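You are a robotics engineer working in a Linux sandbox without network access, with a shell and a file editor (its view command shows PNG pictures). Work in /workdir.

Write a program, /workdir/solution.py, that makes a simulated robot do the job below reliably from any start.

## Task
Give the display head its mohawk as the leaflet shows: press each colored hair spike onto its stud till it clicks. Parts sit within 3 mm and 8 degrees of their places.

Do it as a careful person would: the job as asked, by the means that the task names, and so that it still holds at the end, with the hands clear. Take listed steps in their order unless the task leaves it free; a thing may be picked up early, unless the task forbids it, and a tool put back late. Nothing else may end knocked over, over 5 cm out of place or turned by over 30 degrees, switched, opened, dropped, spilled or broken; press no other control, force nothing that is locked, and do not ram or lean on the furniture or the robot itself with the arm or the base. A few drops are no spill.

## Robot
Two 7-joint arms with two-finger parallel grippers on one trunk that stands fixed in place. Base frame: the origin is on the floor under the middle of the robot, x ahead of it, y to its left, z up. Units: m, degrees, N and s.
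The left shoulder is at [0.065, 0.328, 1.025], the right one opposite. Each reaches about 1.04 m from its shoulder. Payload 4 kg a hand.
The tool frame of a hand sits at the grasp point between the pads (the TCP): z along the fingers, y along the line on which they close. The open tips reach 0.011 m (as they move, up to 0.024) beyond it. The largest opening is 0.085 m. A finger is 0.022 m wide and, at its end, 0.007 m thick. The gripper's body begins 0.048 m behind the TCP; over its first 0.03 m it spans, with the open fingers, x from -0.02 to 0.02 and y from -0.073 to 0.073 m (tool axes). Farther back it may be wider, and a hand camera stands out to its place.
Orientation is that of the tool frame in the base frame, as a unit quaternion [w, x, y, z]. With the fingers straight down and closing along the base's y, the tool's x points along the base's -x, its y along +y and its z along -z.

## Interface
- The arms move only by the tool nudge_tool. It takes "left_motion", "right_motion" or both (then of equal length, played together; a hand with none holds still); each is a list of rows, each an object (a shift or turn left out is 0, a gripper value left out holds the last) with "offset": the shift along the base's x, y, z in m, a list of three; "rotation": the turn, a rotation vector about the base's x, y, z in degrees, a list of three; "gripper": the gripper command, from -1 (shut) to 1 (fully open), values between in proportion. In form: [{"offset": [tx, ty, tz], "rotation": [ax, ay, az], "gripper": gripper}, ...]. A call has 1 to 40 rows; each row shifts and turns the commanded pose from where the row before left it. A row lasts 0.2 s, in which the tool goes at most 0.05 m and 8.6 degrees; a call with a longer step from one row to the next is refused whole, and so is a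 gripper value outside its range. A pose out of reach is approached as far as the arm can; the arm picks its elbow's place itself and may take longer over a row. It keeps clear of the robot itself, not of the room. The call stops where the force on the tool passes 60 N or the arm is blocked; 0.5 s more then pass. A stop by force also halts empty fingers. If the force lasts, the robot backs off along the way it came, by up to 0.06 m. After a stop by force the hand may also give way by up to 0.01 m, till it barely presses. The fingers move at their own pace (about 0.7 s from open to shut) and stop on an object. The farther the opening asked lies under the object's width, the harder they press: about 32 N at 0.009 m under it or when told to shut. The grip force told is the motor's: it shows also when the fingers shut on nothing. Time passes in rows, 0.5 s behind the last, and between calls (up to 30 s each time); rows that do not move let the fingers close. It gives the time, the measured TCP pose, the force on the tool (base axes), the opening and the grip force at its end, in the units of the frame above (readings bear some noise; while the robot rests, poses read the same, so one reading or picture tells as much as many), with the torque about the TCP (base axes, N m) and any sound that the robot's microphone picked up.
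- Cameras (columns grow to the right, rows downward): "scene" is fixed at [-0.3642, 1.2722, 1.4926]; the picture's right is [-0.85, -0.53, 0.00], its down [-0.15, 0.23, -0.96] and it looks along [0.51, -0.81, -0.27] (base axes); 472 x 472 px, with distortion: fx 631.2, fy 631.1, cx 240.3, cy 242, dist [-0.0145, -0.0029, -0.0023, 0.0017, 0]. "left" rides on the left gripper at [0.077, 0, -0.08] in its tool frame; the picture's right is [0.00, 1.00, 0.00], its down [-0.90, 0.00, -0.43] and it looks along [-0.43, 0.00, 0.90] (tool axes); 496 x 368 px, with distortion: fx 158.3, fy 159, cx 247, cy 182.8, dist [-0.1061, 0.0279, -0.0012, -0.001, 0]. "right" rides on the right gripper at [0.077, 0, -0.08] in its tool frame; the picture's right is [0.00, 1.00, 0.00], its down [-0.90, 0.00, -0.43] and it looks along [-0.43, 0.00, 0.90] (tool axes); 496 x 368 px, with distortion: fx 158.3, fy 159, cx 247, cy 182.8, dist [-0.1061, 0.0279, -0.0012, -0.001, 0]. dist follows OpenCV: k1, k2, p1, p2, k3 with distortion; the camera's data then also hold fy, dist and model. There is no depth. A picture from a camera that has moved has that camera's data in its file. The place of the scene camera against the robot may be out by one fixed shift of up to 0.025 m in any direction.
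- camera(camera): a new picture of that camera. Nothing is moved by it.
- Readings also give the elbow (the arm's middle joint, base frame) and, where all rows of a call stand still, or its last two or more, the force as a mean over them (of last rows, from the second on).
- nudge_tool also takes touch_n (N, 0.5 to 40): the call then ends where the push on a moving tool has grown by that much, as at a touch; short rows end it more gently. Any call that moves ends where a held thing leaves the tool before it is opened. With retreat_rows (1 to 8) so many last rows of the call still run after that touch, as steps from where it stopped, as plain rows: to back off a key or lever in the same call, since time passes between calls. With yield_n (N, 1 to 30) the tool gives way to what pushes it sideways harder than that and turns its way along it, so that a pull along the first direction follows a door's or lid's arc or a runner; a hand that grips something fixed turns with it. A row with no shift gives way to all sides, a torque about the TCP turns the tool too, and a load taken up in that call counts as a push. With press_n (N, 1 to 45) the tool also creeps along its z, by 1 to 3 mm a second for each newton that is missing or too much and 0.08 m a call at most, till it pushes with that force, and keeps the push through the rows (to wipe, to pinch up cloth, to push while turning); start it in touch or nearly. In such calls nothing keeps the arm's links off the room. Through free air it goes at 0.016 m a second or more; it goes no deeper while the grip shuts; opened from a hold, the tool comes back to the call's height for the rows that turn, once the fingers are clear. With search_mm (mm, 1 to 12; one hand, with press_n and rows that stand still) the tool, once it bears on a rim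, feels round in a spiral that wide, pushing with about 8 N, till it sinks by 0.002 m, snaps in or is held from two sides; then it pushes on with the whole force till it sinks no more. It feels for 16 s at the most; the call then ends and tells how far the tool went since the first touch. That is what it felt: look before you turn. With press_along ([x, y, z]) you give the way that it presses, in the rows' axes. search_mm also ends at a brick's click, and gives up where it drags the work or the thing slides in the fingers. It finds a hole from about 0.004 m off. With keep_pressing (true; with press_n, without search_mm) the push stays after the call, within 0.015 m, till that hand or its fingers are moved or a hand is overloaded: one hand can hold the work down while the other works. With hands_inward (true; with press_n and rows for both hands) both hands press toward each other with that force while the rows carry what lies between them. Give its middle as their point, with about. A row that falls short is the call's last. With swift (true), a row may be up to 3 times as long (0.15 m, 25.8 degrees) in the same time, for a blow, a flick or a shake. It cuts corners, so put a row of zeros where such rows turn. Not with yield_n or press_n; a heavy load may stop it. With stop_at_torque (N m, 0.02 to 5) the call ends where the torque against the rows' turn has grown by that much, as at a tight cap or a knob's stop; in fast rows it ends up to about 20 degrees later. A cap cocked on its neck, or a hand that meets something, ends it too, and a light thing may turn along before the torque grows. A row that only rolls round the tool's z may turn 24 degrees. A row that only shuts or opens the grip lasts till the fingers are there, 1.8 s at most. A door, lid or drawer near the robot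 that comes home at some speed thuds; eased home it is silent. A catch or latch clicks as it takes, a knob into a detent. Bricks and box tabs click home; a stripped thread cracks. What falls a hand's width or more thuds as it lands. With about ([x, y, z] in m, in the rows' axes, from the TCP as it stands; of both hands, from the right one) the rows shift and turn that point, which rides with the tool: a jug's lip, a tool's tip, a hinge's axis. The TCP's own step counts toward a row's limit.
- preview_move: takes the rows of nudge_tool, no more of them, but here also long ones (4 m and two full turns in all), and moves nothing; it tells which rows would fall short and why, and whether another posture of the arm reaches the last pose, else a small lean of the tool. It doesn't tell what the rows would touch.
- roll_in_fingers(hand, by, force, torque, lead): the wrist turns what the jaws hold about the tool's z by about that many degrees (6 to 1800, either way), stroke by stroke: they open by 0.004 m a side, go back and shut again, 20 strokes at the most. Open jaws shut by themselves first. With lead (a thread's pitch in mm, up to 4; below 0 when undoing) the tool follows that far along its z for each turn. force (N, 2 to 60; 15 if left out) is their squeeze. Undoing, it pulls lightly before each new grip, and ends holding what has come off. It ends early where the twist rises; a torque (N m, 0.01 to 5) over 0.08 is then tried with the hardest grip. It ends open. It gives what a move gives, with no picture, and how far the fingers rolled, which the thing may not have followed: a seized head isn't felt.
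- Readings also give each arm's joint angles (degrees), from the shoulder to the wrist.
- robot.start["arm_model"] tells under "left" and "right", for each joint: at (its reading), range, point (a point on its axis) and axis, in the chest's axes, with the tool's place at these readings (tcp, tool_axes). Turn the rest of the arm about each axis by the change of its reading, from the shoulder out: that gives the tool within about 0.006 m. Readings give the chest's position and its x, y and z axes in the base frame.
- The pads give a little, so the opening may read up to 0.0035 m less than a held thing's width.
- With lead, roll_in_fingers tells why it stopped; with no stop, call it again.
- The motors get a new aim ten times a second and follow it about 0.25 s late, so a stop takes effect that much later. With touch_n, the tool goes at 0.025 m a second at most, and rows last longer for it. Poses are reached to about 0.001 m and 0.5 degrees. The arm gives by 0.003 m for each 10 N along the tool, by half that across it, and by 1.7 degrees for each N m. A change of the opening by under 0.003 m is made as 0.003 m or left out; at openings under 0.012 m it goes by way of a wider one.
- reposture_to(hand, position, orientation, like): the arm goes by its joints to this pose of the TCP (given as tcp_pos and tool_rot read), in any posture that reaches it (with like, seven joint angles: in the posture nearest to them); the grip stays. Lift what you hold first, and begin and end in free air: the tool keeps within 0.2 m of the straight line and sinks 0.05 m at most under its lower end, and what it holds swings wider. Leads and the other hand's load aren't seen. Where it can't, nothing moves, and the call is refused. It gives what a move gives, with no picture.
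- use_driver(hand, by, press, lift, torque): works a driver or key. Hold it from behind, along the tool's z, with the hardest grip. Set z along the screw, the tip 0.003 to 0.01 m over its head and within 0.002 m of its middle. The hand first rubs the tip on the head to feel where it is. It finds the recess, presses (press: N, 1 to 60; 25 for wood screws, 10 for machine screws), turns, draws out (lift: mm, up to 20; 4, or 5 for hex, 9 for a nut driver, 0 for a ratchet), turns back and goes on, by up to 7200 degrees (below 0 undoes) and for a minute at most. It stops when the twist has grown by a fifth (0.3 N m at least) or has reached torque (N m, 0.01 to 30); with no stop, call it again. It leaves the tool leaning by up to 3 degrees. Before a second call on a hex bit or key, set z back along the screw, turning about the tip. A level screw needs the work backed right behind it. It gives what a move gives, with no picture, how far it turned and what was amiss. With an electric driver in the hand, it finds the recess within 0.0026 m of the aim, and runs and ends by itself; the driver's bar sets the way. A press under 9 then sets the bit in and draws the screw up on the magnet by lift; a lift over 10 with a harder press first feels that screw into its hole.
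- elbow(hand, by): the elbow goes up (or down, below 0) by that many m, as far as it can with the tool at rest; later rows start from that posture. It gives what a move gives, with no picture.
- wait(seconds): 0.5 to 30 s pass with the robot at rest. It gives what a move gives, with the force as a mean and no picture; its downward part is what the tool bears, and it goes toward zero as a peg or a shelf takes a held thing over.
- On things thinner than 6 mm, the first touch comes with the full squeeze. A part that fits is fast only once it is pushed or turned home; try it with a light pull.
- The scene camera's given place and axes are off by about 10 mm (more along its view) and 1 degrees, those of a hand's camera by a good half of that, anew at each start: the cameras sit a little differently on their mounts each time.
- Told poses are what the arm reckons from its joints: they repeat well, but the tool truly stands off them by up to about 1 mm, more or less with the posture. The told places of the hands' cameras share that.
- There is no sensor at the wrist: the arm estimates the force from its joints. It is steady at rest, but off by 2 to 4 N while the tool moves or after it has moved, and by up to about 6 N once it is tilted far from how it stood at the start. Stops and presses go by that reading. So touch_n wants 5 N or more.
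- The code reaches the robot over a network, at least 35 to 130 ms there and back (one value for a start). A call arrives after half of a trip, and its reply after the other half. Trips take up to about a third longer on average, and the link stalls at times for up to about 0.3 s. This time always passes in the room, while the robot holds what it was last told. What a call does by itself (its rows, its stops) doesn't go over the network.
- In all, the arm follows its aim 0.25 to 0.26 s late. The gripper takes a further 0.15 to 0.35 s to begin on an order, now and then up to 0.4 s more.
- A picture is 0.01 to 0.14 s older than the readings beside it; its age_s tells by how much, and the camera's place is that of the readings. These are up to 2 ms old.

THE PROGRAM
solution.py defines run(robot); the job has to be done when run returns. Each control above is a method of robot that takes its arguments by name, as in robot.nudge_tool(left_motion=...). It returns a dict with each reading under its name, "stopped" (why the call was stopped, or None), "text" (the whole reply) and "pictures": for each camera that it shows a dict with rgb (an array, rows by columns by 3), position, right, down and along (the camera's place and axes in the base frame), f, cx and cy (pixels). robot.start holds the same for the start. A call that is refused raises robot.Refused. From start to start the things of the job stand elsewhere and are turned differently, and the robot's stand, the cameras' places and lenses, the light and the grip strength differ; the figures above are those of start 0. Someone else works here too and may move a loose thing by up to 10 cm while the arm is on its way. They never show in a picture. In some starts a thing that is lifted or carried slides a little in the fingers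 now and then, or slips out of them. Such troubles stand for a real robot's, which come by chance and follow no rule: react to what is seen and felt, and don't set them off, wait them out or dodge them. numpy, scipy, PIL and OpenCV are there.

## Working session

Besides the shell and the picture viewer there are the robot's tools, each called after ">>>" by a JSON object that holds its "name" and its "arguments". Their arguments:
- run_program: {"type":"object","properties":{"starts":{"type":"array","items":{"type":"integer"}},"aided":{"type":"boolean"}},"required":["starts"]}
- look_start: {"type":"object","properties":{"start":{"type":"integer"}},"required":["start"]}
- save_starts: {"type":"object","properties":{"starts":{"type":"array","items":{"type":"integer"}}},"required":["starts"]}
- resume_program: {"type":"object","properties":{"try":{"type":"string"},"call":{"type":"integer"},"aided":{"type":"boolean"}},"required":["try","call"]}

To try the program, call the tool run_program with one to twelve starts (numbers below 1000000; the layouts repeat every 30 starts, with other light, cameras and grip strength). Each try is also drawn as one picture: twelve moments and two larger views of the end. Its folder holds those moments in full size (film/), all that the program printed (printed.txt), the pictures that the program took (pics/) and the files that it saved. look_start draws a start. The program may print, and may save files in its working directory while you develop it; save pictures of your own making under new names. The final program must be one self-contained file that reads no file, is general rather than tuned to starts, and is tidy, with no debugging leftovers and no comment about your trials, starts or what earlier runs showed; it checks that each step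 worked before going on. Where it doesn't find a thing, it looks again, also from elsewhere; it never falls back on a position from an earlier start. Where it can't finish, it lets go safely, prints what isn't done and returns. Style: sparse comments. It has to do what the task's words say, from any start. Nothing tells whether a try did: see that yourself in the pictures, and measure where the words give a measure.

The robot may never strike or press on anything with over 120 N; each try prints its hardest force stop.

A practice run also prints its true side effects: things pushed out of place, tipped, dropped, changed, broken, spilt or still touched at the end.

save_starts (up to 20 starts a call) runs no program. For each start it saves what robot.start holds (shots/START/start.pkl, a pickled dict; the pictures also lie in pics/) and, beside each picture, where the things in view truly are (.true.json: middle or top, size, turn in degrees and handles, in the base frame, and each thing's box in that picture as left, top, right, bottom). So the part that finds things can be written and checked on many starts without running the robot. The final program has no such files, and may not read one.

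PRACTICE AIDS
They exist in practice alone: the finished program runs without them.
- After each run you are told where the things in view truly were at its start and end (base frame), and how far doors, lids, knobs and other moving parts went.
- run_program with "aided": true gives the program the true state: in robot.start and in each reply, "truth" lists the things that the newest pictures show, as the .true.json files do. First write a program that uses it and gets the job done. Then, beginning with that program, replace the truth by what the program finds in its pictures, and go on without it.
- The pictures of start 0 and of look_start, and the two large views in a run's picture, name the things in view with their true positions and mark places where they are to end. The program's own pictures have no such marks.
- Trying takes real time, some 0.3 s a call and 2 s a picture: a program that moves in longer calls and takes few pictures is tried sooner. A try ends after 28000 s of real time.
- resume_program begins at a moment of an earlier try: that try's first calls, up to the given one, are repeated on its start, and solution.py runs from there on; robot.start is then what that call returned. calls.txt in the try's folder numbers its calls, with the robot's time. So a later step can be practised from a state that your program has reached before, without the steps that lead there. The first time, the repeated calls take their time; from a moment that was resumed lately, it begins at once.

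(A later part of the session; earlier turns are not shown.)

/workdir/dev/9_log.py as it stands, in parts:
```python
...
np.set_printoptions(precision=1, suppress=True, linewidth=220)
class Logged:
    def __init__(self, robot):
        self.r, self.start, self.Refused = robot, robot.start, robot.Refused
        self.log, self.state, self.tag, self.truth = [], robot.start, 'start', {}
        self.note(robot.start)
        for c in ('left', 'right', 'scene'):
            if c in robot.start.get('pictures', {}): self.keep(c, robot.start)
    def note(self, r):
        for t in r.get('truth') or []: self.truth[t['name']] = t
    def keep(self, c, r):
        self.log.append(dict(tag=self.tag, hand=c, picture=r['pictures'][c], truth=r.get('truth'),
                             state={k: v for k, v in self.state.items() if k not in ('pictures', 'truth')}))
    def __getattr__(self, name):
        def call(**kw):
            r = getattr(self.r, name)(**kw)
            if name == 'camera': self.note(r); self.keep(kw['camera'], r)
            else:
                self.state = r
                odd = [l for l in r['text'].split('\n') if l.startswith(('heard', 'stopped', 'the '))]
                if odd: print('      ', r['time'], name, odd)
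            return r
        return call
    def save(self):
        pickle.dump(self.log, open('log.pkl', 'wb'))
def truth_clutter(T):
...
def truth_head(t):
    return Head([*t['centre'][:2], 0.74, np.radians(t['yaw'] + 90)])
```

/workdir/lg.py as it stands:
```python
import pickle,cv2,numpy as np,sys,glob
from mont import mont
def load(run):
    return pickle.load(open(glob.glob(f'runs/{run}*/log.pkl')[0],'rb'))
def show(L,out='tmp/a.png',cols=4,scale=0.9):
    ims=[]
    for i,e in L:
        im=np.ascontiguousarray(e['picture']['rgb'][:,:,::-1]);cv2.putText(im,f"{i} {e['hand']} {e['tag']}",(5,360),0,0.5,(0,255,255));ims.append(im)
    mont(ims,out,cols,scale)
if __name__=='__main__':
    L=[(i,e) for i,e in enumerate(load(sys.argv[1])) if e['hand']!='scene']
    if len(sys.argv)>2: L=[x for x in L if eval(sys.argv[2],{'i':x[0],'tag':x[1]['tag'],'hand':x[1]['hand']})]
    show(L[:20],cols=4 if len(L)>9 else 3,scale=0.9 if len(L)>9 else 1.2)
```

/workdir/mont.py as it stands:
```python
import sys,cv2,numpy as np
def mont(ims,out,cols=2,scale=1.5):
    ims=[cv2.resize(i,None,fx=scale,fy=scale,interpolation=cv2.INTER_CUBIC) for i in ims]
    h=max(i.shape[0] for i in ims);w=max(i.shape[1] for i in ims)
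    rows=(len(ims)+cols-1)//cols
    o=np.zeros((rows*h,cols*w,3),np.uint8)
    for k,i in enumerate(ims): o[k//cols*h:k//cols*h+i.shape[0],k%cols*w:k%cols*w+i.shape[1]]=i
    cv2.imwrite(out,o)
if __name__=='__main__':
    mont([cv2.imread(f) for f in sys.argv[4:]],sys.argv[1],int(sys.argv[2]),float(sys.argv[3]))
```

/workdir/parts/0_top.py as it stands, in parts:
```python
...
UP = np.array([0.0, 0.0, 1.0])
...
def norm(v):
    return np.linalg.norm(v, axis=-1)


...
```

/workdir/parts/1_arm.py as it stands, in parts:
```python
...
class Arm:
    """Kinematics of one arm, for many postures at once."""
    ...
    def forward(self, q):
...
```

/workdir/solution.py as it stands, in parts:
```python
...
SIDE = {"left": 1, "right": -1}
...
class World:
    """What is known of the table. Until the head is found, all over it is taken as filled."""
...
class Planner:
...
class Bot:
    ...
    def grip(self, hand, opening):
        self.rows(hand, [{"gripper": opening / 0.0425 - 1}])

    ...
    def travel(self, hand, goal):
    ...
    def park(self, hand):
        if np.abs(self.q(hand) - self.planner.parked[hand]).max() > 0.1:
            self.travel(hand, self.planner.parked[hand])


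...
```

>>> {"name": "run_program", "arguments": {"starts": [26,28,5,9,19,2], "aided": true}}

```text
start 26: the program ran to its end; ended at 500 s after 298 calls; force stops 0; side effects: none; picture: runs/014_start26/film.png
truly, at the start (base frame, m): display head middle [0.639, -0.138, 0.849], turned -100.0 degrees; purple hair spike middle [0.701, -0.314, 0.775], turned -69.0 degrees; green hair spike middle [0.686, 0.075, 0.781], turned -93.0 degrees; red hair spike middle [0.48, -0.273, 0.786], turned -84.0 degrees; yellow hair spike middle [0.774, -0.102, 0.788], turned -77.0 degrees; blue hair spike middle [0.538, -0.013, 0.786], turned -130.0 degrees; pink hair spike middle [0.586, -0.299, 0.781], turned -80.0 degrees; orange hair spike middle [0.765, 0.074, 0.775], turned -100.0 degrees; filter cap middle [0.724, 0.329, 0.901], turned -100.0 degrees
truly, at the end (base frame, m): display head middle [0.656, -0.075, 0.849], turned -101.0 degrees; purple hair spike middle [0.675, 0.023, 0.95], turned -98.0 degrees; green hair spike middle [0.671, -0.001, 0.98], turned -12.0 degrees; red hair spike middle [0.664, -0.035, 1.002], turned -105.0 degrees; yellow hair spike middle [0.774, -0.102, 0.788], turned -77.0 degrees; blue hair spike middle [0.648, -0.116, 1.002], turned -151.0 degrees; pink hair spike middle [0.641, -0.15, 0.98], turned -65.0 degrees; orange hair spike middle [0.636, -0.174, 0.95], turned -132.0 degrees; mohawk leaflet middle [0.928, -0.188, 0.873], turned -103.0 degrees
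 -0.6] F [ 3.5 -3.  14.8] rot [-1.  -1.6  0.1] 22.3
      press pos [-0.8  1.1 -0.7] F [ 4.8 -1.6 17.7] rot [-1.2 -1.9  0. ] 22.3
      press pos [-0.9  1.2 -1. ] F [ 6.3 -3.4 20.3] rot [-1.5 -2.1 -0. ] 22.3
       389.1 nudge_tool ['heard: snap']
      press pos [-1.2  0.8 -2.1] F [ 5.4 -4.  22. ] rot [-1.5 -2.3 -0. ] 22.3
   RESULT orange True 22
      unloaded pos [-0.5  0.5 -1.8] F [ 2.2 -2.7 -0.2] rot [-0.  -0.4 -0. ] 22.3
      open pos [-1.1  0.9 -2.4] F [ 0.3 -2.  -0.8] rot [ 0.3 -0.   0. ] 28.1
   HEAD MOVED [0. 1. 0. 0.] out orange
   seated [-0.9  0.6 -0.4] 51
   order ('blue', 'pink', 'yellow') [1.04, 1.51, 100.0]
394.3 blue right [35. 30. 12.] [-1.   0.2  0. ] [-0.9  0.5  0.1] [ 34.7  22.5  -0.   87.8  28.4  52.9 -94.3]
   shut 22.3 36.8 [-0.  -0.2  0.5] [ 2.   0.9 -1.1]
   in hand [-0.3  0.4 -0.6] tilt 0 0.0 0.0223
   in hand [ 0.2 -0.5 -0.4] tilt 17 17.1 0.0223
      above pos [-0.4 -0.1 14.7] F [ 1.4  1.  -0.9] rot [ 0.3 -0.2 -0.1] 22.3
      down pos [ 0.6 -0.7  0.6] F [ 0.  -1.9  6.1] rot [ 0.2 -0.2 -0.3] 22.3
      press pos [ 0.5 -0.7  0.5] F [-1.1 -1.9 11.3] rot [ 0.  -0.4 -0.3] 22.3
      press pos [ 0.4 -0.7  0.3] F [-2.1 -2.2 16.8] rot [ 0.1 -0.6 -0.2] 22.3
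       450.6 nudge_tool ['heard: snap']
      press pos [ 0.3 -0.8 -0.6] F [-3.8 -3.3 20.6] rot [ 0.1 -0.6 -0.4] 22.3
   RESULT blue True 21
      unloaded pos [ 0.5 -0.9 -0.4] F [ 1.8  0.6 -0.2] rot [ 0.3 -0.3 -0.1] 22.3
      open pos [ 0.4 -0.7 -0.3] F [ 1.7  0.9 -0.9] rot [-0.1  0.2 -0.3] 28.1
   seated [-0.  -0.9 -0.4] 17
   order ('pink', 'yellow') [1.51, 100.0]
455.3 pink right [25. 38. 12.] [-0.2 -1.   0. ] [-0.  -0.8 -0.6] [-12.1  33.6   0.   95.6 -64.5  71.8 125.3]
   shut 22.3 36.2 [0.4 0.1 0.1] [-0.3  2.1  0.7]
   in hand [ 0.1 -0.1 -0.9] tilt 0 0.1 0.0223
   in hand [ 0.2  0.2 -0.4] tilt 34 34.0 0.0223
      above pos [ 0.2 -0.  15.2] F [-0.8 -0.7  0.3] rot [ 0.2 -0.3 -0.1] 22.3
      down pos [-0.1 -0.5  0.9] F [-2.  -0.4  8.3] rot [ 0.3 -0.4 -0.1] 22.3
      press pos [-0.1 -0.5  0.8] F [-3.7 -0.5 14.6] rot [ 0.4 -0.3 -0. ] 22.3
      press pos [-0.1 -0.5  0.7] F [-5.5 -1.  20.8] rot [ 0.5 -0.4  0. ] 22.3
       495.6 nudge_tool ['heard: snap']
      press pos [-0.3 -0.5 -0.4] F [-7.3 -1.2 28.5] rot [ 0.6 -0.5  0. ] 22.3
   RESULT pink True 29
      unloaded pos [-0.3 -0.4 -0.4] F [0.  0.4 2.2] rot [ 0.3 -0.4 -0.1] 22.3
      open pos [-1.3 -0.8 -0.4] F [0.8 0.2 0.6] rot [ 0.3 -0.4  0. ] 28.1
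   seated [-0.4 -0.9 -0.1] 34
   order ('yellow',) [100.0]
NO WAY yellow

start 28: the program ran to its end; ended at 528 s after 323 calls; force stops 0; side effects: none; picture: runs/014_start28/film.png
truly, at the start (base frame, m): display head middle [0.657, -0.15, 0.849], turned -98.0 degrees; purple hair spike middle [0.653, -0.31, 0.775], turned -105.0 degrees; green hair spike middle [0.714, -0.003, 0.781], turned -123.0 degrees; red hair spike middle [0.682, -0.386, 0.786], turned -107.0 degrees; yellow hair spike middle [0.616, 0.052, 0.788], turned -133.0 degrees; blue hair spike middle [0.659, 0.022, 0.786], turned -85.0 degrees; pink hair spike middle [0.594, -0.347, 0.781], turned -73.0 degrees; orange hair spike middle [0.68, 0.112, 0.775], turned -70.0 degrees; filter cap middle [0.723, 0.32, 0.901], turned -98.0 degrees
truly, at the end (base frame, m): display head middle [0.657, -0.15, 0.849], turned -98.0 degrees; purple hair spike middle [0.672, -0.05, 0.95], turned -156.0 degrees; green hair spike middle [0.669, -0.07, 0.98], turned -94.0 degrees; red hair spike middle [0.663, -0.109, 1.002], turned -93.0 degrees; yellow hair spike middle [0.657, -0.15, 1.011], turned -54.0 degrees; blue hair spike middle [0.652, -0.19, 1.002], turned -4.0 degrees; pink hair spike middle [0.647, -0.225, 0.98], turned -70.0 degrees; orange hair spike middle [0.643, -0.249, 0.95], turned -158.0 degrees
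................................................................................................................................................................................................................................................................................................................................................................................................................................................................................................................................................................................................................................................................................................................................................................................................................................................................................................................................................................................................................................................................................................................................................................................................................................................................................................................................................................................................................................................................................................................................................................................................................................................................................................................................................................................................................................................................................................................................................................................................................................................................................................................................................................................................................................................................................................................................................................................................................................................................................................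...................................................................................................

start 5: the program ran to its end; ended at 534 s after 327 calls; force stops 0; side effects: none; picture: runs/014_start5/film.png
truly, at the start (base frame, m): display head middle [0.653, -0.189, 0.849], turned -103.0 degrees; purple hair spike middle [0.624, -0.371, 0.775], turned -123.0 degrees; green hair spike middle [0.696, 0.038, 0.781], turned -97.0 degrees; red hair spike middle [0.667, -0.418, 0.786], turned -127.0 degrees; yellow hair spike middle [0.715, -0.035, 0.788], turned -120.0 degrees; blue hair spike middle [0.565, -0.036, 0.786], turned -110.0 degrees; pink hair spike middle [0.575, -0.327, 0.781], turned -89.0 degrees; orange hair spike middle [0.788, 0.027, 0.775], turned -90.0 degrees; filter cap middle [0.759, 0.274, 0.901], turned -103.0 degrees; cracked fan middle [0.752, 0.112, 0.75], turned -103.0 degrees; cordless hairdryer middle [0.818, 0.261, 0.825], turned -103.0 degrees
truly, at the end (base frame, m): display head middle [0.654, -0.188, 0.849], turned -103.0 degrees; purple hair spike middle [0.678, -0.09, 0.95], turned -166.0 degrees; green hair spike middle [0.672, -0.115, 0.98], turned -108.0 degrees; red hair spike middle [0.664, -0.148, 1.002], turned -129.0 degrees; yellow hair spike middle [0.654, -0.188, 1.011], turned -19.0 degrees; blue hair spike middle [0.645, -0.228, 1.002], turned -29.0 degrees; pink hair spike middle [0.637, -0.262, 0.98], turned 145.0 degrees; orange hair spike middle [0.631, -0.286, 0.95], turned -177.0 degrees
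................................................................................................................................................................................................................................................................................................................................................................................................................................................................................................................................................................................................................................................................................................................................................................................................................................................................................................................................................................................................................................................................................................................................................................................................................................................................................................................................................................................................................................................................................................................................................................................................................................................................................................................................................................................................................................................................................................................................................................................................................................................................................................................................................................................................................................................................................................................................................................................................................................................................................................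...................................................................................................

start 9: the program ran to its end; ended at 536 s after 334 calls; force stops 0; side effects: mohawk yellow is still touched; picture: runs/014_start9/film.png
truly, at the start (base frame, m): display head middle [0.664, 0.081, 0.849], turned -80.0 degrees; purple hair spike middle [0.74, -0.077, 0.775], turned -83.0 degrees; green hair spike middle [0.727, 0.232, 0.781], turned -83.0 degrees; red hair spike middle [0.681, -0.075, 0.786], turned -59.0 degrees; yellow hair spike middle [0.633, 0.237, 0.788], turned -73.0 degrees; blue hair spike middle [0.555, 0.243, 0.786], turned -93.0 degrees; pink hair spike middle [0.59, -0.071, 0.781], turned -76.0 degrees; orange hair spike middle [0.635, 0.289, 0.775], turned -106.0 degrees; filter cap middle [0.586, 0.55, 0.901], turned -80.0 degrees
truly, at the end (base frame, m): display head middle [0.662, 0.081, 0.849], turned -80.0 degrees; purple hair spike middle [0.645, 0.18, 0.95], turned -84.0 degrees; green hair spike middle [0.649, 0.156, 0.98], turned -89.0 degrees; red hair spike middle [0.655, 0.122, 1.002], turned -68.0 degrees; yellow hair spike middle [0.585, 0.184, 1.041], turned -39.0 degrees; blue hair spike middle [0.669, 0.041, 1.002], turned -144.0 degrees; pink hair spike middle [0.675, 0.006, 0.98], turned -75.0 degrees; orange hair spike middle [0.679, -0.018, 0.95], turned -104.0 degrees; cracked fan middle [0.641, 0.397, 0.75], turned -80.0 degrees; filter cap middle [0.586, 0.55, 0.901], turned -80.0 degrees; mohawk leaflet middle [0.915, 0.077, 0.873], turned -77.0 degrees; cordless hairdryer middle [0.646, 0.56, 0.825], turned -80.0 degrees
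0219
   in hand [-2.4  0.9  1.8] tilt 52 51.1 0.0219
      above pos [-0.7  0.5 15.3] F [-2.2 -0.6  1.7] rot [-0.3 -0.3  0.3] 21.9
      down pos [-0.7  1.3  3.4] F [-1.2 -2.1  9.7] rot [-0.8 -0.9  0.3] 21.9
      press pos [-0.9  1.4  3.2] F [ 0.7 -2.6 14. ] rot [-1.  -1.3  0.1] 21.9
      press pos [-1.2  1.6  3. ] F [ 1.5 -4.2 17.4] rot [-1.3 -1.7  0.1] 21.9
       422.9 nudge_tool ['heard: snap']
      press pos [-1.4  1.2  1.8] F [ 1.9 -4.1 20.4] rot [-1.4 -2.   0.1] 21.9
   RESULT orange True 20
      unloaded pos [-0.8  0.9  2.2] F [-2.6 -3.7  3. ] rot [-0.5 -0.4  0.1] 21.9
      open pos [-1.7  1.6  1.3] F [-3.4 -1.8  2.4] rot [-0.3 -0.1  0.1] 28.1
   HEAD MOVED [-1.  0.  0.  0.] out orange
   seated [-1.4  0.4 -0.2] 51
   order ('pink', 'yellow') [2.16, 3.16]
428.1 pink right [25. 46. 12.] [-0.2 -1.   0. ] [-0.2 -0.8 -0.6] [  2.6  45.7   0.   69.6 -60.4  79.2 106.6]
   shut 20.5 29.8 [ 0.1 -0.5 -0.3] [0.1 0.8 0.9]
   in hand [-0.4  1.3 -0.4] tilt 1 0.1 0.0205
   in hand [ 0.4  1.  -0.2] tilt 33 33.8 0.0205
      above pos [-0.3 -0.2 14.9] F [3.4 0.5 0.4] rot [0.2 0.2 0.4] 20.5
      down pos [-0.  -0.4  6.2] F [-1.2 -0.9 14.7] rot [0.5 0.2 0.5] 20.5
       483.5 nudge_tool ['the right tool went since the first touch: [-0.002, 0.0036, -0.0052]', 'heard: snap', 'stopped in row 3 (right hand): it sank and bears again, or is held from two sides; the commanded pose is now the measured one']
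      search pos [-1.4 -0.1 -0.4] F [ 1.9 -0.4  8.5] rot [ 0.2 -1.3  0.1] 20.5
   RESULT pink True 9
      unloaded pos [-1.4 -0.1 -0.4] F [ 3.5 -0.3  0.4] rot [ 0.2 -1.3  0.1] 20.5
      open pos [-1.5 -0.1 -0.5] F [ 3.1 -0.3 -0. ] rot [ 0.2 -1.3  0.1] 28.1
   seated [-0.2 -0.6 -0.3] 34
   order ('yellow',) [3.16]
488.0 yellow left [55. 46. 12.] [-0.6  0.8  0. ] [-1.  0.  0.] [  47.    22.3    0.   102.8   72.8   46.  -107.4]
   shut 21.9 29.9 [-0.9  0.2 -0.2] [-0.1 -1.2  0.6]
   in hand [ 1.1  0.9 -0.5] tilt 0 0.4 0.0219
   REFUSED it found no way there; nothing moved [ 12.   7.  -5. 121.  56.   3. -71.] [  47.   22.    0.  103.   73.   46. -107.]
   REFUSED it found no way there; nothing moved [ 12.   7.  -5. 121.  56.   3. -71.] [  47.   22.    0.  103.   73.   46. -107.]
   REFUSED it found no way there; nothing moved [ 12.   7.  -5. 121.  56.   3. -71.] [  47.   22.    0.  103.   73.   46. -107.]
   REFUSED it found no way there; nothing moved [ 12.   7.  -5. 121.  56.   3. -71.] [  47.   22.    0.  103.   73.   46. -107.]
SETBACK no free way for the left arm

start 19: the program ran to its end; ended at 335 s after 208 calls; force stops 0; side effects: mohawk yellow is still touched; picture: runs/014_start19/film.png
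truly, at the start (base frame, m): display head middle [0.662, -0.155, 0.849], turned -100.0 degrees; purple hair spike middle [0.566, -0.292, 0.775], turned -135.0 degrees; green hair spike middle [0.574, 0.095, 0.781], turned -71.0 degrees; red hair spike middle [0.77, -0.271, 0.786], turned -99.0 degrees; yellow hair spike middle [0.788, -0.002, 0.788], turned -115.0 degrees; blue hair spike middle [0.547, -0.056, 0.786], turned -135.0 degrees; pink hair spike middle [0.529, -0.2, 0.781], turned -64.0 degrees; orange hair spike middle [0.813, -0.067, 0.775], turned -74.0 degrees
truly, at the end (base frame, m): display head middle [0.662, -0.155, 0.849], turned -100.0 degrees; purple hair spike middle [0.679, -0.055, 0.95], turned -173.0 degrees; green hair spike middle [0.675, -0.08, 0.98], turned -36.0 degrees; red hair spike middle [0.669, -0.114, 1.002], turned -89.0 degrees; yellow hair spike middle [0.661, -0.141, 1.098], turned -88.0 degrees; blue hair spike middle [0.547, -0.056, 0.786], turned -135.0 degrees; pink hair spike middle [0.529, -0.2, 0.781], turned -64.0 degrees; orange hair spike middle [0.813, -0.067, 0.775], turned -74.0 degrees; mohawk leaflet middle [0.945, -0.199, 0.873], turned -105.0 degrees
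6] rot [ 0.5 -0.4  0.1] 22.4
      press pos [-1.1  0.3  1.1] F [-1.  -3.6  9.2] rot [ 0.6 -0.5  0. ] 22.4
      press pos [-1.2  0.1  0.9] F [-0.9 -3.  12.9] rot [ 0.9 -0.8  0. ] 22.4
      press pos [-1.2 -0.1  0.7] F [ 0.3 -2.9 17.3] rot [ 1.3 -1.2 -0.2] 22.4
       236.3 nudge_tool ['heard: snap']
      press pos [-1.3 -0.2 -0.3] F [-1.  -4.  20.3] rot [ 1.5 -1.2 -0.2] 22.4
   RESULT green True 20
      unloaded pos [-1.   0.2  0. ] F [ 2.5 -1.6  1.5] rot [ 0.5 -0.4 -0.1] 22.4
      open pos [-2.   0.3 -1.1] F [ 1.5 -1.8  0.4] rot [0.2 0.1 0.2] 27.9
   seated [-0.2  0.6 -0.3] 34
   order ('red',) [1.43]
241.2 red right [45. 30. 12.] [-0.3 -0.9  0. ] [-0.2 -0.9  0.3] [ 10.8  27.5   0.   79.  -26.8  58.9  71.5]
   shut 22.4 35.1 [ 0.1 -0.2  0.1] [ 0.3 -3.4  0.7]
   in hand [0.8 0.6 0.4] tilt 1 0.2 0.0224
   in hand [-0.2  0.5  0.4] tilt 17 17.1 0.0224
      above pos [-0.4  0.1 15.2] F [ 0.1 -1.2 -1. ] rot [-0.2 -0.3 -0.3] 22.4
      down pos [-0.   0.3  0.9] F [-0.9 -2.1  8. ] rot [ 0.2 -0.3  0. ] 22.4
      press pos [-0.2  0.2  0.8] F [ 0.1 -2.2 11.3] rot [ 0.3 -0.5  0.1] 22.4
      press pos [-0.3  0.1  0.7] F [-1.1 -3.1 15.8] rot [ 0.4 -0.6  0.1] 22.4
      press pos [-0.2  0.   0.6] F [-2.3 -4.1 20.2] rot [ 0.6 -0.8  0.1] 22.4
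      press pos [-0.4  0.   0.5] F [-2.1 -4.5 24.3] rot [ 0.9 -1.2  0.1] 22.4
       279.8 nudge_tool ['heard: snap']
      press pos [-0.9 -0.  -0.4] F [-3.1 -5.7 28.2] rot [ 1.1 -1.3  0.1] 22.4
   RESULT red True 28
      unloaded pos [-0.7  0.4 -0.3] F [ 0.3 -1.   1.2] rot [-0.1 -0.5  0.2] 22.4
      open pos [-0.2 -0.5 -0.6] F [ 0.4 -2.7  0.8] rot [-0.2  0.2 -0.1] 27.9
   seated [-0.2  0.7 -0.5] 17
   order ('yellow', 'orange', 'blue', 'pink') [2.66, 3.42, 1.13, 1.82]
284.9 yellow left [45. 46. 12.] [-0.6  0.8  0. ] [-1.  -0.2  0. ] [  56.3   39.    -0.    64.9 -135.2  -56.6  104.6]
   shut 21.6 34.7 [-0.1  0.1 -0.2] [ 0.   0.6 -1. ]
   in hand [-0.2 -0.1  0.2] tilt 0 0.3 0.0216
   REFUSED it found no way there; nothing moved [ 40.  29.  15.  86. -71.  10.  68.] [  43.   28.   -4.   83. -117.  -28.  104.]
   REFUSED it found no way there; nothing moved [ 43.  29.   6.  89. -73.   2.  67.] [  57.   36.    2.   75. -122.  -46.   94.]
   REFUSED it found no way there; nothing moved [ 43.  29.   6.  89. -73.   2.  67.] [  58.   35.    3.   79. -119.  -42.   90.]
   REFUSED it found no way there; nothing moved [ 43.  29.   6.  89. -73.   2.  67.] [  53.   32.    4.   85. -105.  -29.   76.]
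SETBACK no free way for the left arm

start 2: the program ran to its end; ended at 229 s after 128 calls; force stops 0; side effects: none; picture: runs/014_start2/film.png
truly, at the start (base frame, m): display head middle [0.658, 0.12, 0.849], turned -76.0 degrees; purple hair spike middle [0.731, -0.024, 0.775], turned -95.0 degrees; green hair spike middle [0.546, 0.228, 0.781], turned -67.0 degrees; red hair spike middle [0.721, -0.104, 0.786], turned -106.0 degrees; yellow hair spike middle [0.648, 0.279, 0.788], turned -53.0 degrees; blue hair spike middle [0.548, 0.291, 0.786], turned -62.0 degrees; pink hair spike middle [0.651, -0.046, 0.781], turned -73.0 degrees; orange hair spike middle [0.624, 0.343, 0.775], turned -73.0 degrees; filter cap middle [0.545, 0.582, 0.901], turned -76.0 degrees
truly, at the end (base frame, m): display head middle [0.658, 0.12, 0.849], turned -76.0 degrees; purple hair spike middle [0.762, 0.033, 0.75], turned 125.0 degrees; green hair spike middle [0.546, 0.228, 0.781], turned -67.0 degrees; red hair spike middle [0.648, 0.16, 1.002], turned -103.0 degrees; yellow hair spike middle [0.648, 0.279, 0.788], turned -53.0 degrees; blue hair spike middle [0.548, 0.291, 0.786], turned -62.0 degrees; pink hair spike middle [0.651, -0.046, 0.781], turned -73.0 degrees; orange hair spike middle [0.624, 0.343, 0.775], turned -73.0 degrees; mohawk leaflet middle [0.864, 0.167, 0.873], turned -74.0 degrees; filter cap middle [0.545, 0.582, 0.901], turned -76.0 degrees; cordless hairdryer middle [0.604, 0.596, 0.825], turned -76.0 degrees; scrap tray middle [0.532, 0.759, 0.754], turned -76.0 degrees; cracked fan middle [0.612, 0.433, 0.75], turned -76.0 degrees
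no view (-35, 50, 0.33, -60)
TRUTH mohawk leaflet [211.3  -4.2 133. ] [0.42, 0.193, 0.265] 2.0
   order ('red', 'purple', 'green') [1.34, 3.69, 2.13]
135.9 red right [45. 30. 12.] [-0.6 -0.8  0. ] [-0.6 -0.7  0.2] [40.3 34.  -0.1 70.7 -6.6 42.3 31.6]
   shut 22.4 34.8 [ 0.  -0.3  0.3] [ 0.7 -3.1 -0.5]
   in hand [-0.   0.2  0.1] tilt 0 0.2 0.0224
   in hand [-1.4  0.7  1.5] tilt 17 17.0 0.0221
      above pos [ 0.3  0.1 14.6] F [-0.1 -1.1 -1.1] rot [ 0. -0.  0.] 22.1
      down pos [-0.3 -0.   3.3] F [-0.  -1.7  5.7] rot [ 0.5 -0.5 -0.1] 22.1
      press pos [-0.4 -0.1  3.2] F [-0.6 -2.1  9.4] rot [ 0.6 -0.6 -0.3] 22.1
      press pos [-0.3 -0.   3.2] F [-2.2 -2.6 11.9] rot [ 0.7 -0.7 -0.3] 22.1
      press pos [-0.4 -0.1  3. ] F [-3.1 -3.1 15.3] rot [ 0.8 -1.  -0.3] 22.1
      press pos [-0.7 -0.1  2.8] F [-3.3 -3.6 19.2] rot [ 1.  -1.3 -0.3] 22.1
       194.0 nudge_tool ['heard: snap']
      press pos [-0.5  0.3  1.7] F [-5.4 -4.5 21.7] rot [ 1.2 -1.4 -0.3] 22.1
   RESULT red True 22
      unloaded pos [-0.1  0.5  2. ] F [ 1.7  0.1 -1.3] rot [ 0.2 -0.2 -0.3] 22.1
      open pos [-0.7 -0.7  1.5] F [ 0.4 -1.1 -1.7] rot [-0.2  0.1 -0.2] 27.5
   seated [-0.   0.3 -0.6] 17
   order ('purple', 'green') [3.69, 2.13]
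199.3 purple right [55. 38. 12.] [-0.2 -1.   0. ] [-0.9 -0.3  0.4] [ 64.4  51.6  -0.   55.2  49.9  60.6 -19.5]
   shut 22.1 35.0 [-0.1 -0.1  0.1] [ 0.7 -2.4  0.7]
   in hand [-64.    9.5  54.3] tilt 18 0.3 0.0207
       229.1 reposture_to ['stopped (right hand): the held thing left the tool; the commanded pose is now the measured one']
   POSTURE OFF [-25.  20.  -8.   1. -35.   2.  50.] [ 28.  50.   4.  38. -18.  78.  55.]
SETBACK the spike slipped out
```

```bash
cd /workdir; for f in runs/014*/printed.txt; do echo == $f; grep -E "RESULT|MOVED|SETBACK|REFUSED|POSTURE|TRUTH|END|NO WAY|search|Error" $f | cut -c1-170; done
```

```text
== runs/014_start19/printed.txt
TRUTH mohawk leaflet [286.3   5.8 133. ] [0.42, 0.193, 0.265] -5.0
   RESULT purple True 16
   RESULT green True 20
   RESULT red True 28
   REFUSED it found no way there; nothing moved [ 40.  29.  15.  86. -71.  10.  68.] [  43.   28.   -4.   83. -117.  -28.  104.]
   REFUSED it found no way there; nothing moved [ 43.  29.   6.  89. -73.   2.  67.] [  57.   36.    2.   75. -122.  -46.   94.]
   REFUSED it found no way there; nothing moved [ 43.  29.   6.  89. -73.   2.  67.] [  58.   35.    3.   79. -119.  -42.   90.]
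   REFUSED it found no way there; nothing moved [ 43.  29.   6.  89. -73.   2.  67.] [  53.   32.    4.   85. -105.  -29.   76.]
SETBACK no free way for the left arm
== runs/014_start2/printed.txt
TRUTH mohawk leaflet [211.3  -4.2 133. ] [0.42, 0.193, 0.265] 2.0
   RESULT red True 22
   POSTURE OFF [-25.  20.  -8.   1. -35.   2.  50.] [ 28.  50.   4.  38. -18.  78.  55.]
SETBACK the spike slipped out
== runs/014_start26/printed.txt
   HEAD MOVED [ 17.   62.    0.  -17.5] survey
TRUTH mohawk leaflet [288.4 -58.  133. ] [0.42, 0.193, 0.265] -2.0
   RESULT purple True 14
   RESULT green True 20
   RESULT red True 19
   POSTURE OFF [-2.  0. -3. -0. -7.  1.  8.] [  7.  36. -16.  90.  52.  -4. -37.]
   RESULT orange True 22
   HEAD MOVED [0. 1. 0. 0.] out orange
   RESULT blue True 21
   RESULT pink True 29
NO WAY yellow
== runs/014_start28/printed.txt
TRUTH mohawk leaflet [254.8  26.7 133. ] [0.42, 0.193, 0.265] 4.0
   RESULT green False 44
   HEAD MOVED [1. 0. 0. 0.] out green
   RESULT red True 28
   POSTURE OFF [ 1.  0.  2. -0.  7.  1. -7.] [  25.   17.   15.  130. -104.    3.   92.]
   REFUSED it found no way there; nothing moved [ 16.  36.  38. 104. -75.  46. 101.] [  39.   16.   31.  116. -101.   -2.  125.]
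   RESULT purple True 25
   HEAD MOVED [-1.  0.  0.  0.] out purple
   REFUSED it found no way there; nothing moved [  46.   34.   -2.  100. -102.  -32.   67.] [ 30.  24.  -0. 111. -69.  -4.  77.]
   REFUSED it found no way there; nothing moved [  33.   22.   -5.  107. -100.  -14.   82.] [  7.  19.  -5. 109. -73.  26.  97.]
   RESULT yellow True 28
   POSTURE OFF [ 3.  0.  3.  0.  8.  1. -9.] [  31.   22.    5.  114. -121.    4.  105.]
   RESULT blue True 4
   RESULT orange True 22
   RESULT pink True 24
END [np.float64(1.1), np.float64(5.2), np.float64(0.8), np.float64(0.2), np.float64(1.2), np.float64(0.8), np.float64(0.7)]
== runs/014_start5/printed.txt
   POSTURE OFF [-1.  0. -1.  0. -6.  0.  6.] [ 39.  26.  -4. 115.  54.  -5. -47.]
TRUTH mohawk leaflet [212.9 -19.6 133. ] [0.42, 0.193, 0.265] 6.0
   RESULT red True 24
   RESULT purple True 19
   RESULT green True 26
   HEAD MOVED [1. 1. 0. 0.] out green
   REFUSED it found no way there; nothing moved [ 32.  21.  -1.  97.  69.  27. -87.] [  4.  10.  -4. 111. 107. -24. -89.]
   REFUSED it found no way there; nothing moved [ 32.  21.  -1.  97.  69.  27. -87.] [  8.  11.  -1. 111.  96. -19. -76.]
   RESULT yellow True 23
   RESULT orange True 25
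   RESULT pink True 20
   REFUSED it found no way there; nothing moved [ -5.   8. -21. 124.  71. -10. -64.] [-19.  20.  -9. 105. 117. -54. -62.]
   RESULT blue True 20
END [np.float64(1.4), np.float64(1.4), np.float64(1.0), np.float64(0.2), np.float64(0.7), np.float64(0.7), np.float64(0.4)]
== runs/014_start9/printed.txt
TRUTH mohawk leaflet [246.5 -47.5 133. ] [0.42, 0.193, 0.265] 3.0
   RESULT red True 21
   RESULT purple True 22
   HEAD MOVED [-1.  0.  0.  0.] out purple
   RESULT green True 21
   RESULT blue True 19
   RESULT orange True 20
   HEAD MOVED [-1.  0.  0.  0.] out orange
      search pos [-1.4 -0.1 -0.4] F [ 1.9 -0.4  8.5] rot [ 0.2 -1.3  0.1] 20.5
   RESULT pink True 9
   REFUSED it found no way there; nothing moved [ 12.   7.  -5. 121.  56.   3. -71.] [  47.   22.    0.  103.   73.   46. -107.]
   REFUSED it found no way there; nothing moved [ 12.   7.  -5. 121.  56.   3. -71.] [  47.   22.    0.  103.   73.   46. -107.]
   REFUSED it found no way there; nothing moved [ 12.   7.  -5. 121.  56.   3. -71.] [  47.   22.    0.  103.   73.   46. -107.]
   REFUSED it found no way there; nothing moved [ 12.   7.  -5. 121.  56.   3. -71.] [  47.   22.    0.  103.   73.   46. -107.]
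SETBACK no free way for the left arm
```

```bash
cd /workdir && grep -A32 "green left" runs/014_start28/printed.txt | cut -c1-150 | head -34; grep -A14 " blue [lr]" runs/014_start28/printed.txt | cut -c1-150; grep -h "in hand" runs/014*/printed.txt | awk '{print}' | python -c "
import sys,re
for l in sys.stdin:
    v=[float(x) for x in re.search(r'\[(.*)\]',l).group(1).split()]
    if max(map(abs,v))>1.8: print(l,end='')"
cat > dbg.py <<'E'
from simplan import *
import re
for s,hand in ((19,'left'),(9,'left'),(5,None),(28,None)):
  st=pickle.load(open(f'shots/{s}/start.pkl','rb'))
  for l in open(f'runs/014_start{s}/printed.txt'):
    m=re.match(r'(\d+\.\d) \w+ (left|right)',l)
    if m: hand=m.group(2)
    if 'REFUSED' in l:
        a,b=[np.radians([float(x) for x in g.split()]) for g in re.findall(r'\[(.*?)\]',l)]
        p=Arm(st,hand).forward(np.linspace(a,b,21))[0]
        print(s,hand,np.degrees(a).round(),np.degrees(b).round(),'sink',(min(p[0,2],p[-1,2])-p[:,2].min()).round(3),'dev',norm(p-np.linspace(p[0],p[-1],21)).max().round(3),p[0],p[-1])
E
python dbg.py
```

```text
139.3 green left [25. 46. 12.] [-0.9  0.5  0. ] [-1.  0. -0.] [ 23.4  27.9  -0.   88.  -40.6  35.3   4.6]
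   shut 21.3 32.0 [-0.2 -0.5  0.2] [ 2.1 -0.2 -0.2]
   in hand [ 1.8  0.3 -0.8] tilt 0 0.2 0.0213
   in hand [ 0.5 -0.3  0.1] tilt 34 34.1 0.0213
      above pos [ 0.  -0.1 14.8] F [0.9 0.1 2. ] rot [ 0. -0. -0.] 21.3
      down pos [-0.4  0.1  0.3] F [-1.3 -0.8  7.9] rot [ 0.  -0.2 -0.1] 21.3
      press pos [ 0.3 -0.1  0.3] F [-2.2 -0.7 11.6] rot [ 0.  -0.3  0. ] 21.3
      press pos [1.3 0.2 0.1] F [-3.9 -0.2 16.3] rot [ 0.  -0.5 -0. ] 21.3
      press pos [1.3 0.2 0.1] F [-6.4  0.6 20.8] rot [ 0.1 -0.8  0. ] 21.3
      press pos [1.2 0.2 0.1] F [-9.4  0.9 26.2] rot [ 0.  -0.9 -0. ] 21.3
      press pos [1.4 0.1 0.1] F [-12.    1.6  30.2] rot [ 0.2 -1.1 -0.1] 21.3
      press pos [2.3 0.3 0.3] F [-13.7   1.2  34.7] rot [ 0.1 -1.5 -0.1] 21.3
      press pos [3.4 0.  0.2] F [-13.6   1.1  39. ] rot [ 0.1 -1.8 -0.2] 21.3
      press pos [4.7 0.1 0.5] F [-14.7   1.6  43.9] rot [ 0.1 -2.2 -0.2] 21.3
   RESULT green False 44
      unloaded pos [3.6 0.7 0.9] F [-0.6 -0.6  2.7] rot [ 0.   0.1 -0.1] 21.3
      open pos [ 4.4 -0.   0.4] F [ 0.3 -0.5  1.6] rot [ 0.   0.1 -0.1] 27.7
   HEAD MOVED [1. 0. 0. 0.] out green
   seated [-0.1  3.7  1.7] 40
   order ('red', 'purple') [1.42, 5.35]
198.5 red right [45. 30. 12.] [-0.3 -0.9  0. ] [-0.2 -0.9  0.3] [ 10.9  27.4   0.   79.3 -27.2  59.6  73.3]
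   shut 22.4 31.9 [-0.1  0.2 -0.4] [ 0.5 -1.1 -2.5]
   in hand [-1.1  0.1  0.8] tilt 1 0.4 0.0221
   in hand [-1.2 -0.2  1.1] tilt 17 17.1 0.0221
      above pos [ 0.1  0.6 15.2] F [ 1.9  0.6 -1.4] rot [ 0.2  0.1 -0. ] 22.1
      down pos [-0.3  0.1  2.2] F [1.8 1.4 6. ] rot [ 0.3 -0.5 -0.1] 22.1
      press pos [-0.3 -0.1  2.2] F [ 0.7 -0.1 11.7] rot [ 0.5 -0.7  0.1] 22.1
      press pos [-0.3 -0.1  2. ] F [-0.9 -1.4 16.2] rot [ 0.6 -0.8  0.1] 22.1
      press pos [-0.3 -0.3  1.9] F [-0.9 -1.4 18. ] rot [ 0.9 -1.   0.1] 22.1
      press pos [-0.1 -0.4  2. ] F [-2.2 -2.4 22.6] rot [ 1.  -1.1  0.1] 22.1
       250.7 nudge_tool ['heard: snap']
      press pos [-0.3 -0.3  0.8] F [-1.7 -3.  27.9] rot [ 1.3 -1.3  0.1] 22.1
   RESULT red True 28
359.1 blue right [45. 30. 12.] [-1.  0.  0.] [-0.2 -0.9 -0.3] [-16.3  33.    0.   96.6 -67.4  72.7 122.9]
   shut 22.1 32.5 [ 0.2 -0.  -0.3] [-0.8  0.5 -1.5]
   in hand [ 0.4 -2.8  0.6] tilt 0 0.3 0.0221
   POSTURE OFF [ 3.  0.  3.  0.  8.  1. -9.] [  31.   22.    5.  114. -121.    4.  105.]
   in hand [ 0.8 -0.2  1.1] tilt 17 17.0 0.0221
      above pos [ 0.4  0.3 14.8] F [ 2.5 -2.1 -1.8] rot [-0.1 -0.1  0. ] 22.1
       399.4 nudge_tool ['heard: snap']
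      down pos [ 0.  -1.8 -0.4] F [ 1.3 -5.2  4.3] rot [ 0.2  0.1 -0.1] 22.1
   RESULT blue True 4
      unloaded pos [ 0.1 -1.8 -0.4] F [ 3.  -2.2 -2.1] rot [0.2 0.2 0.1] 22.1
      open pos [ 0.  -1.8 -0.5] F [ 2.6 -1.9 -2.6] rot [ 0.3  0.1 -0.1] 28.0
   seated [-0.4  0.4 -0.8] 17
   order ('orange', 'pink') [1.36, 1.85]
404.0 orange right [35. 30. 12.] [-0.9 -0.3  0. ] [-0.5  0.5  0.7] [ -4.1  19.9   0.  100.4 -26.   43.8 -55. ]
   shut 22.4 31.3 [ 0.1 -0.3  0.2] [-0.1  0.7 -1.2]
   in hand [-64.    9.5  54.3] tilt 18 0.3 0.0207
   in hand [-2.  -1.4 -1.6] tilt 51 50.7 0.0213
   in hand [-0.5 -1.9 -0.2] tilt 0 0.1 0.0227
   in hand [ 2.  -0.6  1.1] tilt 0 0.3 0.0227
   in hand [ 0.4 -2.8  0.6] tilt 0 0.3 0.0221
   in hand [-2.1  0.7  0.8] tilt 51 51.2 0.0227
   in hand [-2.4  0.9  1.8] tilt 52 51.1 0.0219
19 left [ 40.  29.  15.  86. -71.  10.  68.] [  43.   28.   -4.   83. -117.  -28.  104.] sink 0.0 dev 0.042 [ 0.71 -0.07  1.12] [ 0.65 -0.1   1.12]
19 left [ 43.  29.   6.  89. -73.   2.  67.] [  57.   36.    2.   75. -122.  -46.   94.] sink 0.0 dev 0.055 [ 0.65 -0.14  1.1 ] [ 0.61 -0.14  1.07]
19 left [ 43.  29.   6.  89. -73.   2.  67.] [  58.   35.    3.   79. -119.  -42.   90.] sink 0.0 dev 0.046 [ 0.65 -0.14  1.1 ] [ 0.6  -0.14  1.06]
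19 left [ 43.  29.   6.  89. -73.   2.  67.] [  53.   32.    4.   85. -105.  -29.   76.] sink 0.0 dev 0.023 [ 0.65 -0.14  1.1 ] [ 0.64 -0.13  1.09]
9 left [ 12.   7.  -5. 121.  56.   3. -71.] [  47.   22.    0.  103.   73.   46. -107.] sink 0.02 dev 0.024 [0.58 0.19 1.05] [0.59 0.07 1.06]
9 left [ 12.   7.  -5. 121.  56.   3. -71.] [  47.   22.    0.  103.   73.   46. -107.] sink 0.02 dev 0.024 [0.58 0.19 1.05] [0.59 0.07 1.06]
9 left [ 12.   7.  -5. 121.  56.   3. -71.] [  47.   22.    0.  103.   73.   46. -107.] sink 0.02 dev 0.024 [0.58 0.19 1.05] [0.59 0.07 1.06]
9 left [ 12.   7.  -5. 121.  56.   3. -71.] [  47.   22.    0.  103.   73.   46. -107.] sink 0.02 dev 0.024 [0.58 0.19 1.05] [0.59 0.07 1.06]
5 right [ 32.  21.  -1.  97.  69.  27. -87.] [  4.  10.  -4. 111. 107. -24. -89.] sink 0.0 dev 0.045 [ 0.67 -0.09  1.1 ] [ 0.6  -0.13  1.1 ]
5 right [ 32.  21.  -1.  97.  69.  27. -87.] [  8.  11.  -1. 111.  96. -19. -76.] sink 0.0 dev 0.031 [ 0.67 -0.09  1.1 ] [ 0.63 -0.14  1.11]
5 right [ -5.   8. -21. 124.  71. -10. -64.] [-19.  20.  -9. 105. 117. -54. -62.] sink 0.0 dev 0.048 [ 0.55 -0.14  1.05] [ 0.58 -0.2   1.06]
28 right [ 16.  36.  38. 104. -75.  46. 101.] [  39.   16.   31.  116. -101.   -2.  125.] sink 0.0 dev 0.036 [ 0.65 -0.31  0.9 ] [ 0.64 -0.25  1.03]
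28 right [  46.   34.   -2.  100. -102.  -32.   67.] [ 30.  24.  -0. 111. -69.  -4.  77.] sink 0.0 dev 0.022 [0.6  0.03 0.95] [ 0.6  -0.04  0.97]
28 right [  33.   22.   -5.  107. -100.  -14.   82.] [  7.  19.  -5. 109. -73.  26.  97.] sink 0.0 dev 0.024 [ 0.6  -0.    1.02] [ 0.6  -0.08  1.03]
```

```bash
cd /workdir && grep -B2 -h REFUSED runs/014_start5/printed.txt runs/014_start28/printed.txt | cut -c1-100; python - <<'E'
s=open('/workdir/dev/9_log.py').read()
s=s.replace("class Logged:","import builtins\nDEBUG = []\ndef print(*a):\n    if not DEBUG: DEBUG.append(open('debug.txt', 'w'))\n    builtins.print(*a, file=DEBUG[0], flush=True)\nclass Logged:")
open('/workdir/dev/9_log.py','w').write(s)
E
cat > dev/t.py <<'E'

def run(robot):
    world = World(); planner = Planner(robot.start, world); bot = Bot(robot, planner)
    T = {t['name']: t for t in robot.start['truth']}
    world.head = truth_head(T['display head']); world.clutter = truth_clutter(T)
    for h in SIDE: bot.park(h)
    def hop(qd, like=True):
        q = np.radians(qd); p, R = [a[0] for a in planner.arms['left'].forward(q[None])[:2]]
        try:
            t0 = bot.state['time']
            bot.state = robot.reposture_to(hand='left', position=p.tolist(), orientation=np.roll(Rot.from_matrix(R).as_quat(), 1).tolist(), **({'like': list(map(float, qd))} if like else {}))
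            builtins.print('ok', np.array(qd), np.degrees(bot.q('left')), round(bot.state['time'] - t0, 1))
        except robot.Refused as e: builtins.print('refused', np.array(qd), e)
    A, B = np.array([12, 7, -5, 121, 56, 3, -71.]), np.array([47, 22, 0, 103, 73, 46, -107.])
    bot.travel('left', np.radians(A)); hop(B); hop(A)
    bot.grip('left', 0); hop(B); hop(A); hop((A + B) / 2); hop(B); hop(A); hop(B, False)
E
cat parts/[0-4]_*.py dev/9_log.py dev/t.py > solution.py
```

```text
   shut 22.700000000000003 35.2 [ 0.8  0.2 -0.3] [-1.5  0.5  1. ]
   in hand [-0.3 -0.   0.4] tilt 0 0.1 0.0227
   REFUSED it found no way there; nothing moved [ 32.  21.  -1.  97.  69.  27. -87.] [  4.  10.  -4.
   REFUSED it found no way there; nothing moved [ 32.  21.  -1.  97.  69.  27. -87.] [  8.  11.  -1.
--
   shut 20.8 35.9 [ 0.3  0.5 -0.4] [ 1.6  2.4 -0.2]
   in hand [-1.3 -0.2  0.3] tilt 1 0.3 0.0208
   REFUSED it found no way there; nothing moved [ -5.   8. -21. 124.  71. -10. -64.] [-19.  20.  -9.
--
   shut 21.3 31.9 [0.5 0.1 0.3] [ 0.8  0.9 -2.6]
   in hand [-0.1 -0.7 -0.4] tilt 1 0.3 0.0213
   REFUSED it found no way there; nothing moved [ 16.  36.  38. 104. -75.  46. 101.] [  39.   16.   
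--
   shut 22.700000000000003 31.8 [ 0.2  0.7 -0.2] [-1.8  0.1 -2. ]
   in hand [-0.5 -1.9 -0.2] tilt 0 0.1 0.0227
   REFUSED it found no way there; nothing moved [  46.   34.   -2.  100. -102.  -32.   67.] [ 30.  2
   REFUSED it found no way there; nothing moved [  33.   22.   -5.  107. -100.  -14.   82.] [  7.  1
```

>>> {"name": "run_program", "arguments": {"starts": [9], "aided": true}}

```text
start 9: the program ran to its end; ended at 50 s after 20 calls; force stops 0; side effects: none; picture: runs/015_start9/film.png
truly, at the start (base frame, m): display head middle [0.664, 0.081, 0.849], turned -80.0 degrees; purple hair spike middle [0.74, -0.077, 0.775], turned -83.0 degrees; green hair spike middle [0.727, 0.232, 0.781], turned -83.0 degrees; red hair spike middle [0.681, -0.075, 0.786], turned -59.0 degrees; yellow hair spike middle [0.633, 0.237, 0.788], turned -73.0 degrees; blue hair spike middle [0.555, 0.243, 0.786], turned -93.0 degrees; pink hair spike middle [0.59, -0.071, 0.781], turned -76.0 degrees; orange hair spike middle [0.635, 0.289, 0.775], turned -106.0 degrees; filter cap middle [0.586, 0.55, 0.901], turned -80.0 degrees
truly, at the end (base frame, m): display head middle [0.664, 0.081, 0.849], turned -80.0 degrees; purple hair spike middle [0.74, -0.077, 0.775], turned -83.0 degrees; green hair spike middle [0.727, 0.232, 0.781], turned -83.0 degrees; red hair spike middle [0.681, -0.075, 0.786], turned -59.0 degrees; yellow hair spike middle [0.633, 0.237, 0.788], turned -73.0 degrees; blue hair spike middle [0.555, 0.243, 0.786], turned -93.0 degrees; pink hair spike middle [0.59, -0.071, 0.781], turned -76.0 degrees; orange hair spike middle [0.635, 0.289, 0.775], turned -106.0 degrees; mohawk leaflet middle [0.915,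 0.077, 0.873], turned -77.0 degrees
ok [  47.   22.    0.  103.   73.   46. -107.] [  47.    22.    -0.1  103.1   73.2   46.  -107.1] 2.9
ok [ 12.   7.  -5. 121.  56.   3. -71.] [ 12.3   7.   -4.7 121.   55.    3.  -69.8] 3.0
ok [  47.   22.    0.  103.   73.   46. -107.] [  48.1   21.9    1.6  102.9   72.1   45.3 -106.1] 3.0
ok [ 12.   7.  -5. 121.  56.   3. -71.] [ 12.2   7.   -5.  120.7  52.9   3.5 -68.2] 2.9
ok [ 29.5  14.5  -2.5 112.   64.5  24.5 -89. ] [ 29.9  14.5  -2.  111.9  63.7  24.3 -88.1] 1.9
ok [  47.   22.    0.  103.   73.   46. -107.] [  46.6   21.9   -0.5  103.1   73.2   45.9 -107.2] 1.8
ok [ 12.   7.  -5. 121.  56.   3. -71.] [ 14.4   6.9  -2.5 121.2  56.5   2.7 -71.8] 2.9
ok [  47.   22.    0.  103.   73.   46. -107.] [  56.3   21.9   12.7  103.5   69.    41.3 -104.9] 2.7
```

```bash
cd /workdir && cat > dbg.py <<'E'
from simplan import *
import re
for s,hand in ((19,'left'),(9,'left'),(5,None),(28,None)):
  st=pickle.load(open(f'shots/{s}/start.pkl','rb'))
  for l in open(f'runs/014_start{s}/printed.txt'):
    m=re.match(r'(\d+\.\d) \w+ (left|right)',l)
    if m: hand=m.group(2)
    if 'REFUSED' in l:
        a,b=[np.radians([float(x) for x in g.split()]) for g in re.findall(r'\[(.*?)\]',l)]
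        p,R=Arm(st,hand).forward(np.linspace(a,b,11))[:2]
        up=R@R[0].T@UP; up2=R@R[-1].T@UP
        rv=Rot.from_matrix(R@R[0].T).as_rotvec(); dev=np.degrees((Rot.from_rotvec(rv)*Rot.from_rotvec(np.linspace(0,1,11)[:,None]*rv[-1]).inv()).magnitude())
        print(s,'tilt',np.degrees(np.arccos(up[:,2].clip(-1,1))).round(),'dev',dev.max().round(),'tot',np.degrees(norm(rv[-1])).round(),'toolz',np.degrees(np.arccos(-R[:,2,2])).round()[::2])
E
python dbg.py
```

```text
19 tilt [0. 2. 4. 5. 6. 6. 5. 4. 3. 2. 4.] dev 7.0 tot 17.0 toolz [62. 66. 67. 67. 63. 58.]
19 tilt [0. 2. 4. 4. 5. 4. 3. 1. 1. 4. 8.] dev 8.0 tot 33.0 toolz [61. 65. 66. 64. 60. 54.]
19 tilt [0. 2. 3. 4. 4. 3. 2. 1. 2. 4. 7.] dev 7.0 tot 31.0 toolz [61. 64. 65. 64. 60. 55.]
19 tilt [0. 1. 2. 3. 4. 5. 5. 5. 6. 6. 6.] dev 3.0 tot 27.0 toolz [61. 63. 64. 64. 63. 61.]
9 tilt [ 0.  2.  4.  5.  6.  8.  8.  9. 10. 11. 12.] dev 6.0 tot 20.0 toolz [50. 47. 46. 47. 50. 55.]
9 tilt [ 0.  2.  4.  5.  6.  8.  8.  9. 10. 11. 12.] dev 6.0 tot 20.0 toolz [50. 47. 46. 47. 50. 55.]
9 tilt [ 0.  2.  4.  5.  6.  8.  8.  9. 10. 11. 12.] dev 6.0 tot 20.0 toolz [50. 47. 46. 47. 50. 55.]
9 tilt [ 0.  2.  4.  5.  6.  8.  8.  9. 10. 11. 12.] dev 6.0 tot 20.0 toolz [50. 47. 46. 47. 50. 55.]
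5 tilt [0. 2. 3. 4. 5. 5. 5. 5. 4. 4. 3.] dev 5.0 tot 37.0 toolz [56. 59. 60. 60. 59. 55.]
5 tilt [0. 1. 3. 4. 5. 6. 7. 7. 8. 8. 9.] dev 2.0 tot 36.0 toolz [56. 58. 59. 60. 59. 58.]
5 tilt [ 0.  2.  5.  6.  8.  9. 10. 10. 10. 10. 10.] dev 5.0 tot 38.0 toolz [53. 57. 59. 59. 57. 53.]
28 tilt [ 0.  4.  8. 12. 15. 18. 21. 23. 25. 27. 28.] dev 5.0 tot 29.0 toolz [34. 39. 43. 47. 50. 51.]
28 tilt [ 0.  1.  2.  3.  5.  6.  7.  8. 10. 11. 12.] dev 2.0 tot 34.0 toolz [47. 49. 49. 49. 48. 47.]
28 tilt [0. 1. 2. 3. 4. 4. 5. 6. 6. 7. 7.] dev 2.0 tot 32.0 toolz [49. 51. 52. 52. 51. 50.]
```

```bash
cd /workdir && python - <<'E'
from lg import *
L=[]
for r in ('014_start5','014_start9'):
    L+=[(i,e) for i,e in enumerate(load(r)) if e['tag'].startswith('standoff')][:6]
show(L,cols=4,scale=1.0)
L=[(i,e) for i,e in enumerate(load('014_start2')) if i>15][-12:]
show(L,'tmp/b.png',cols=4,scale=1.0)
E
```

```text
(no output)
```

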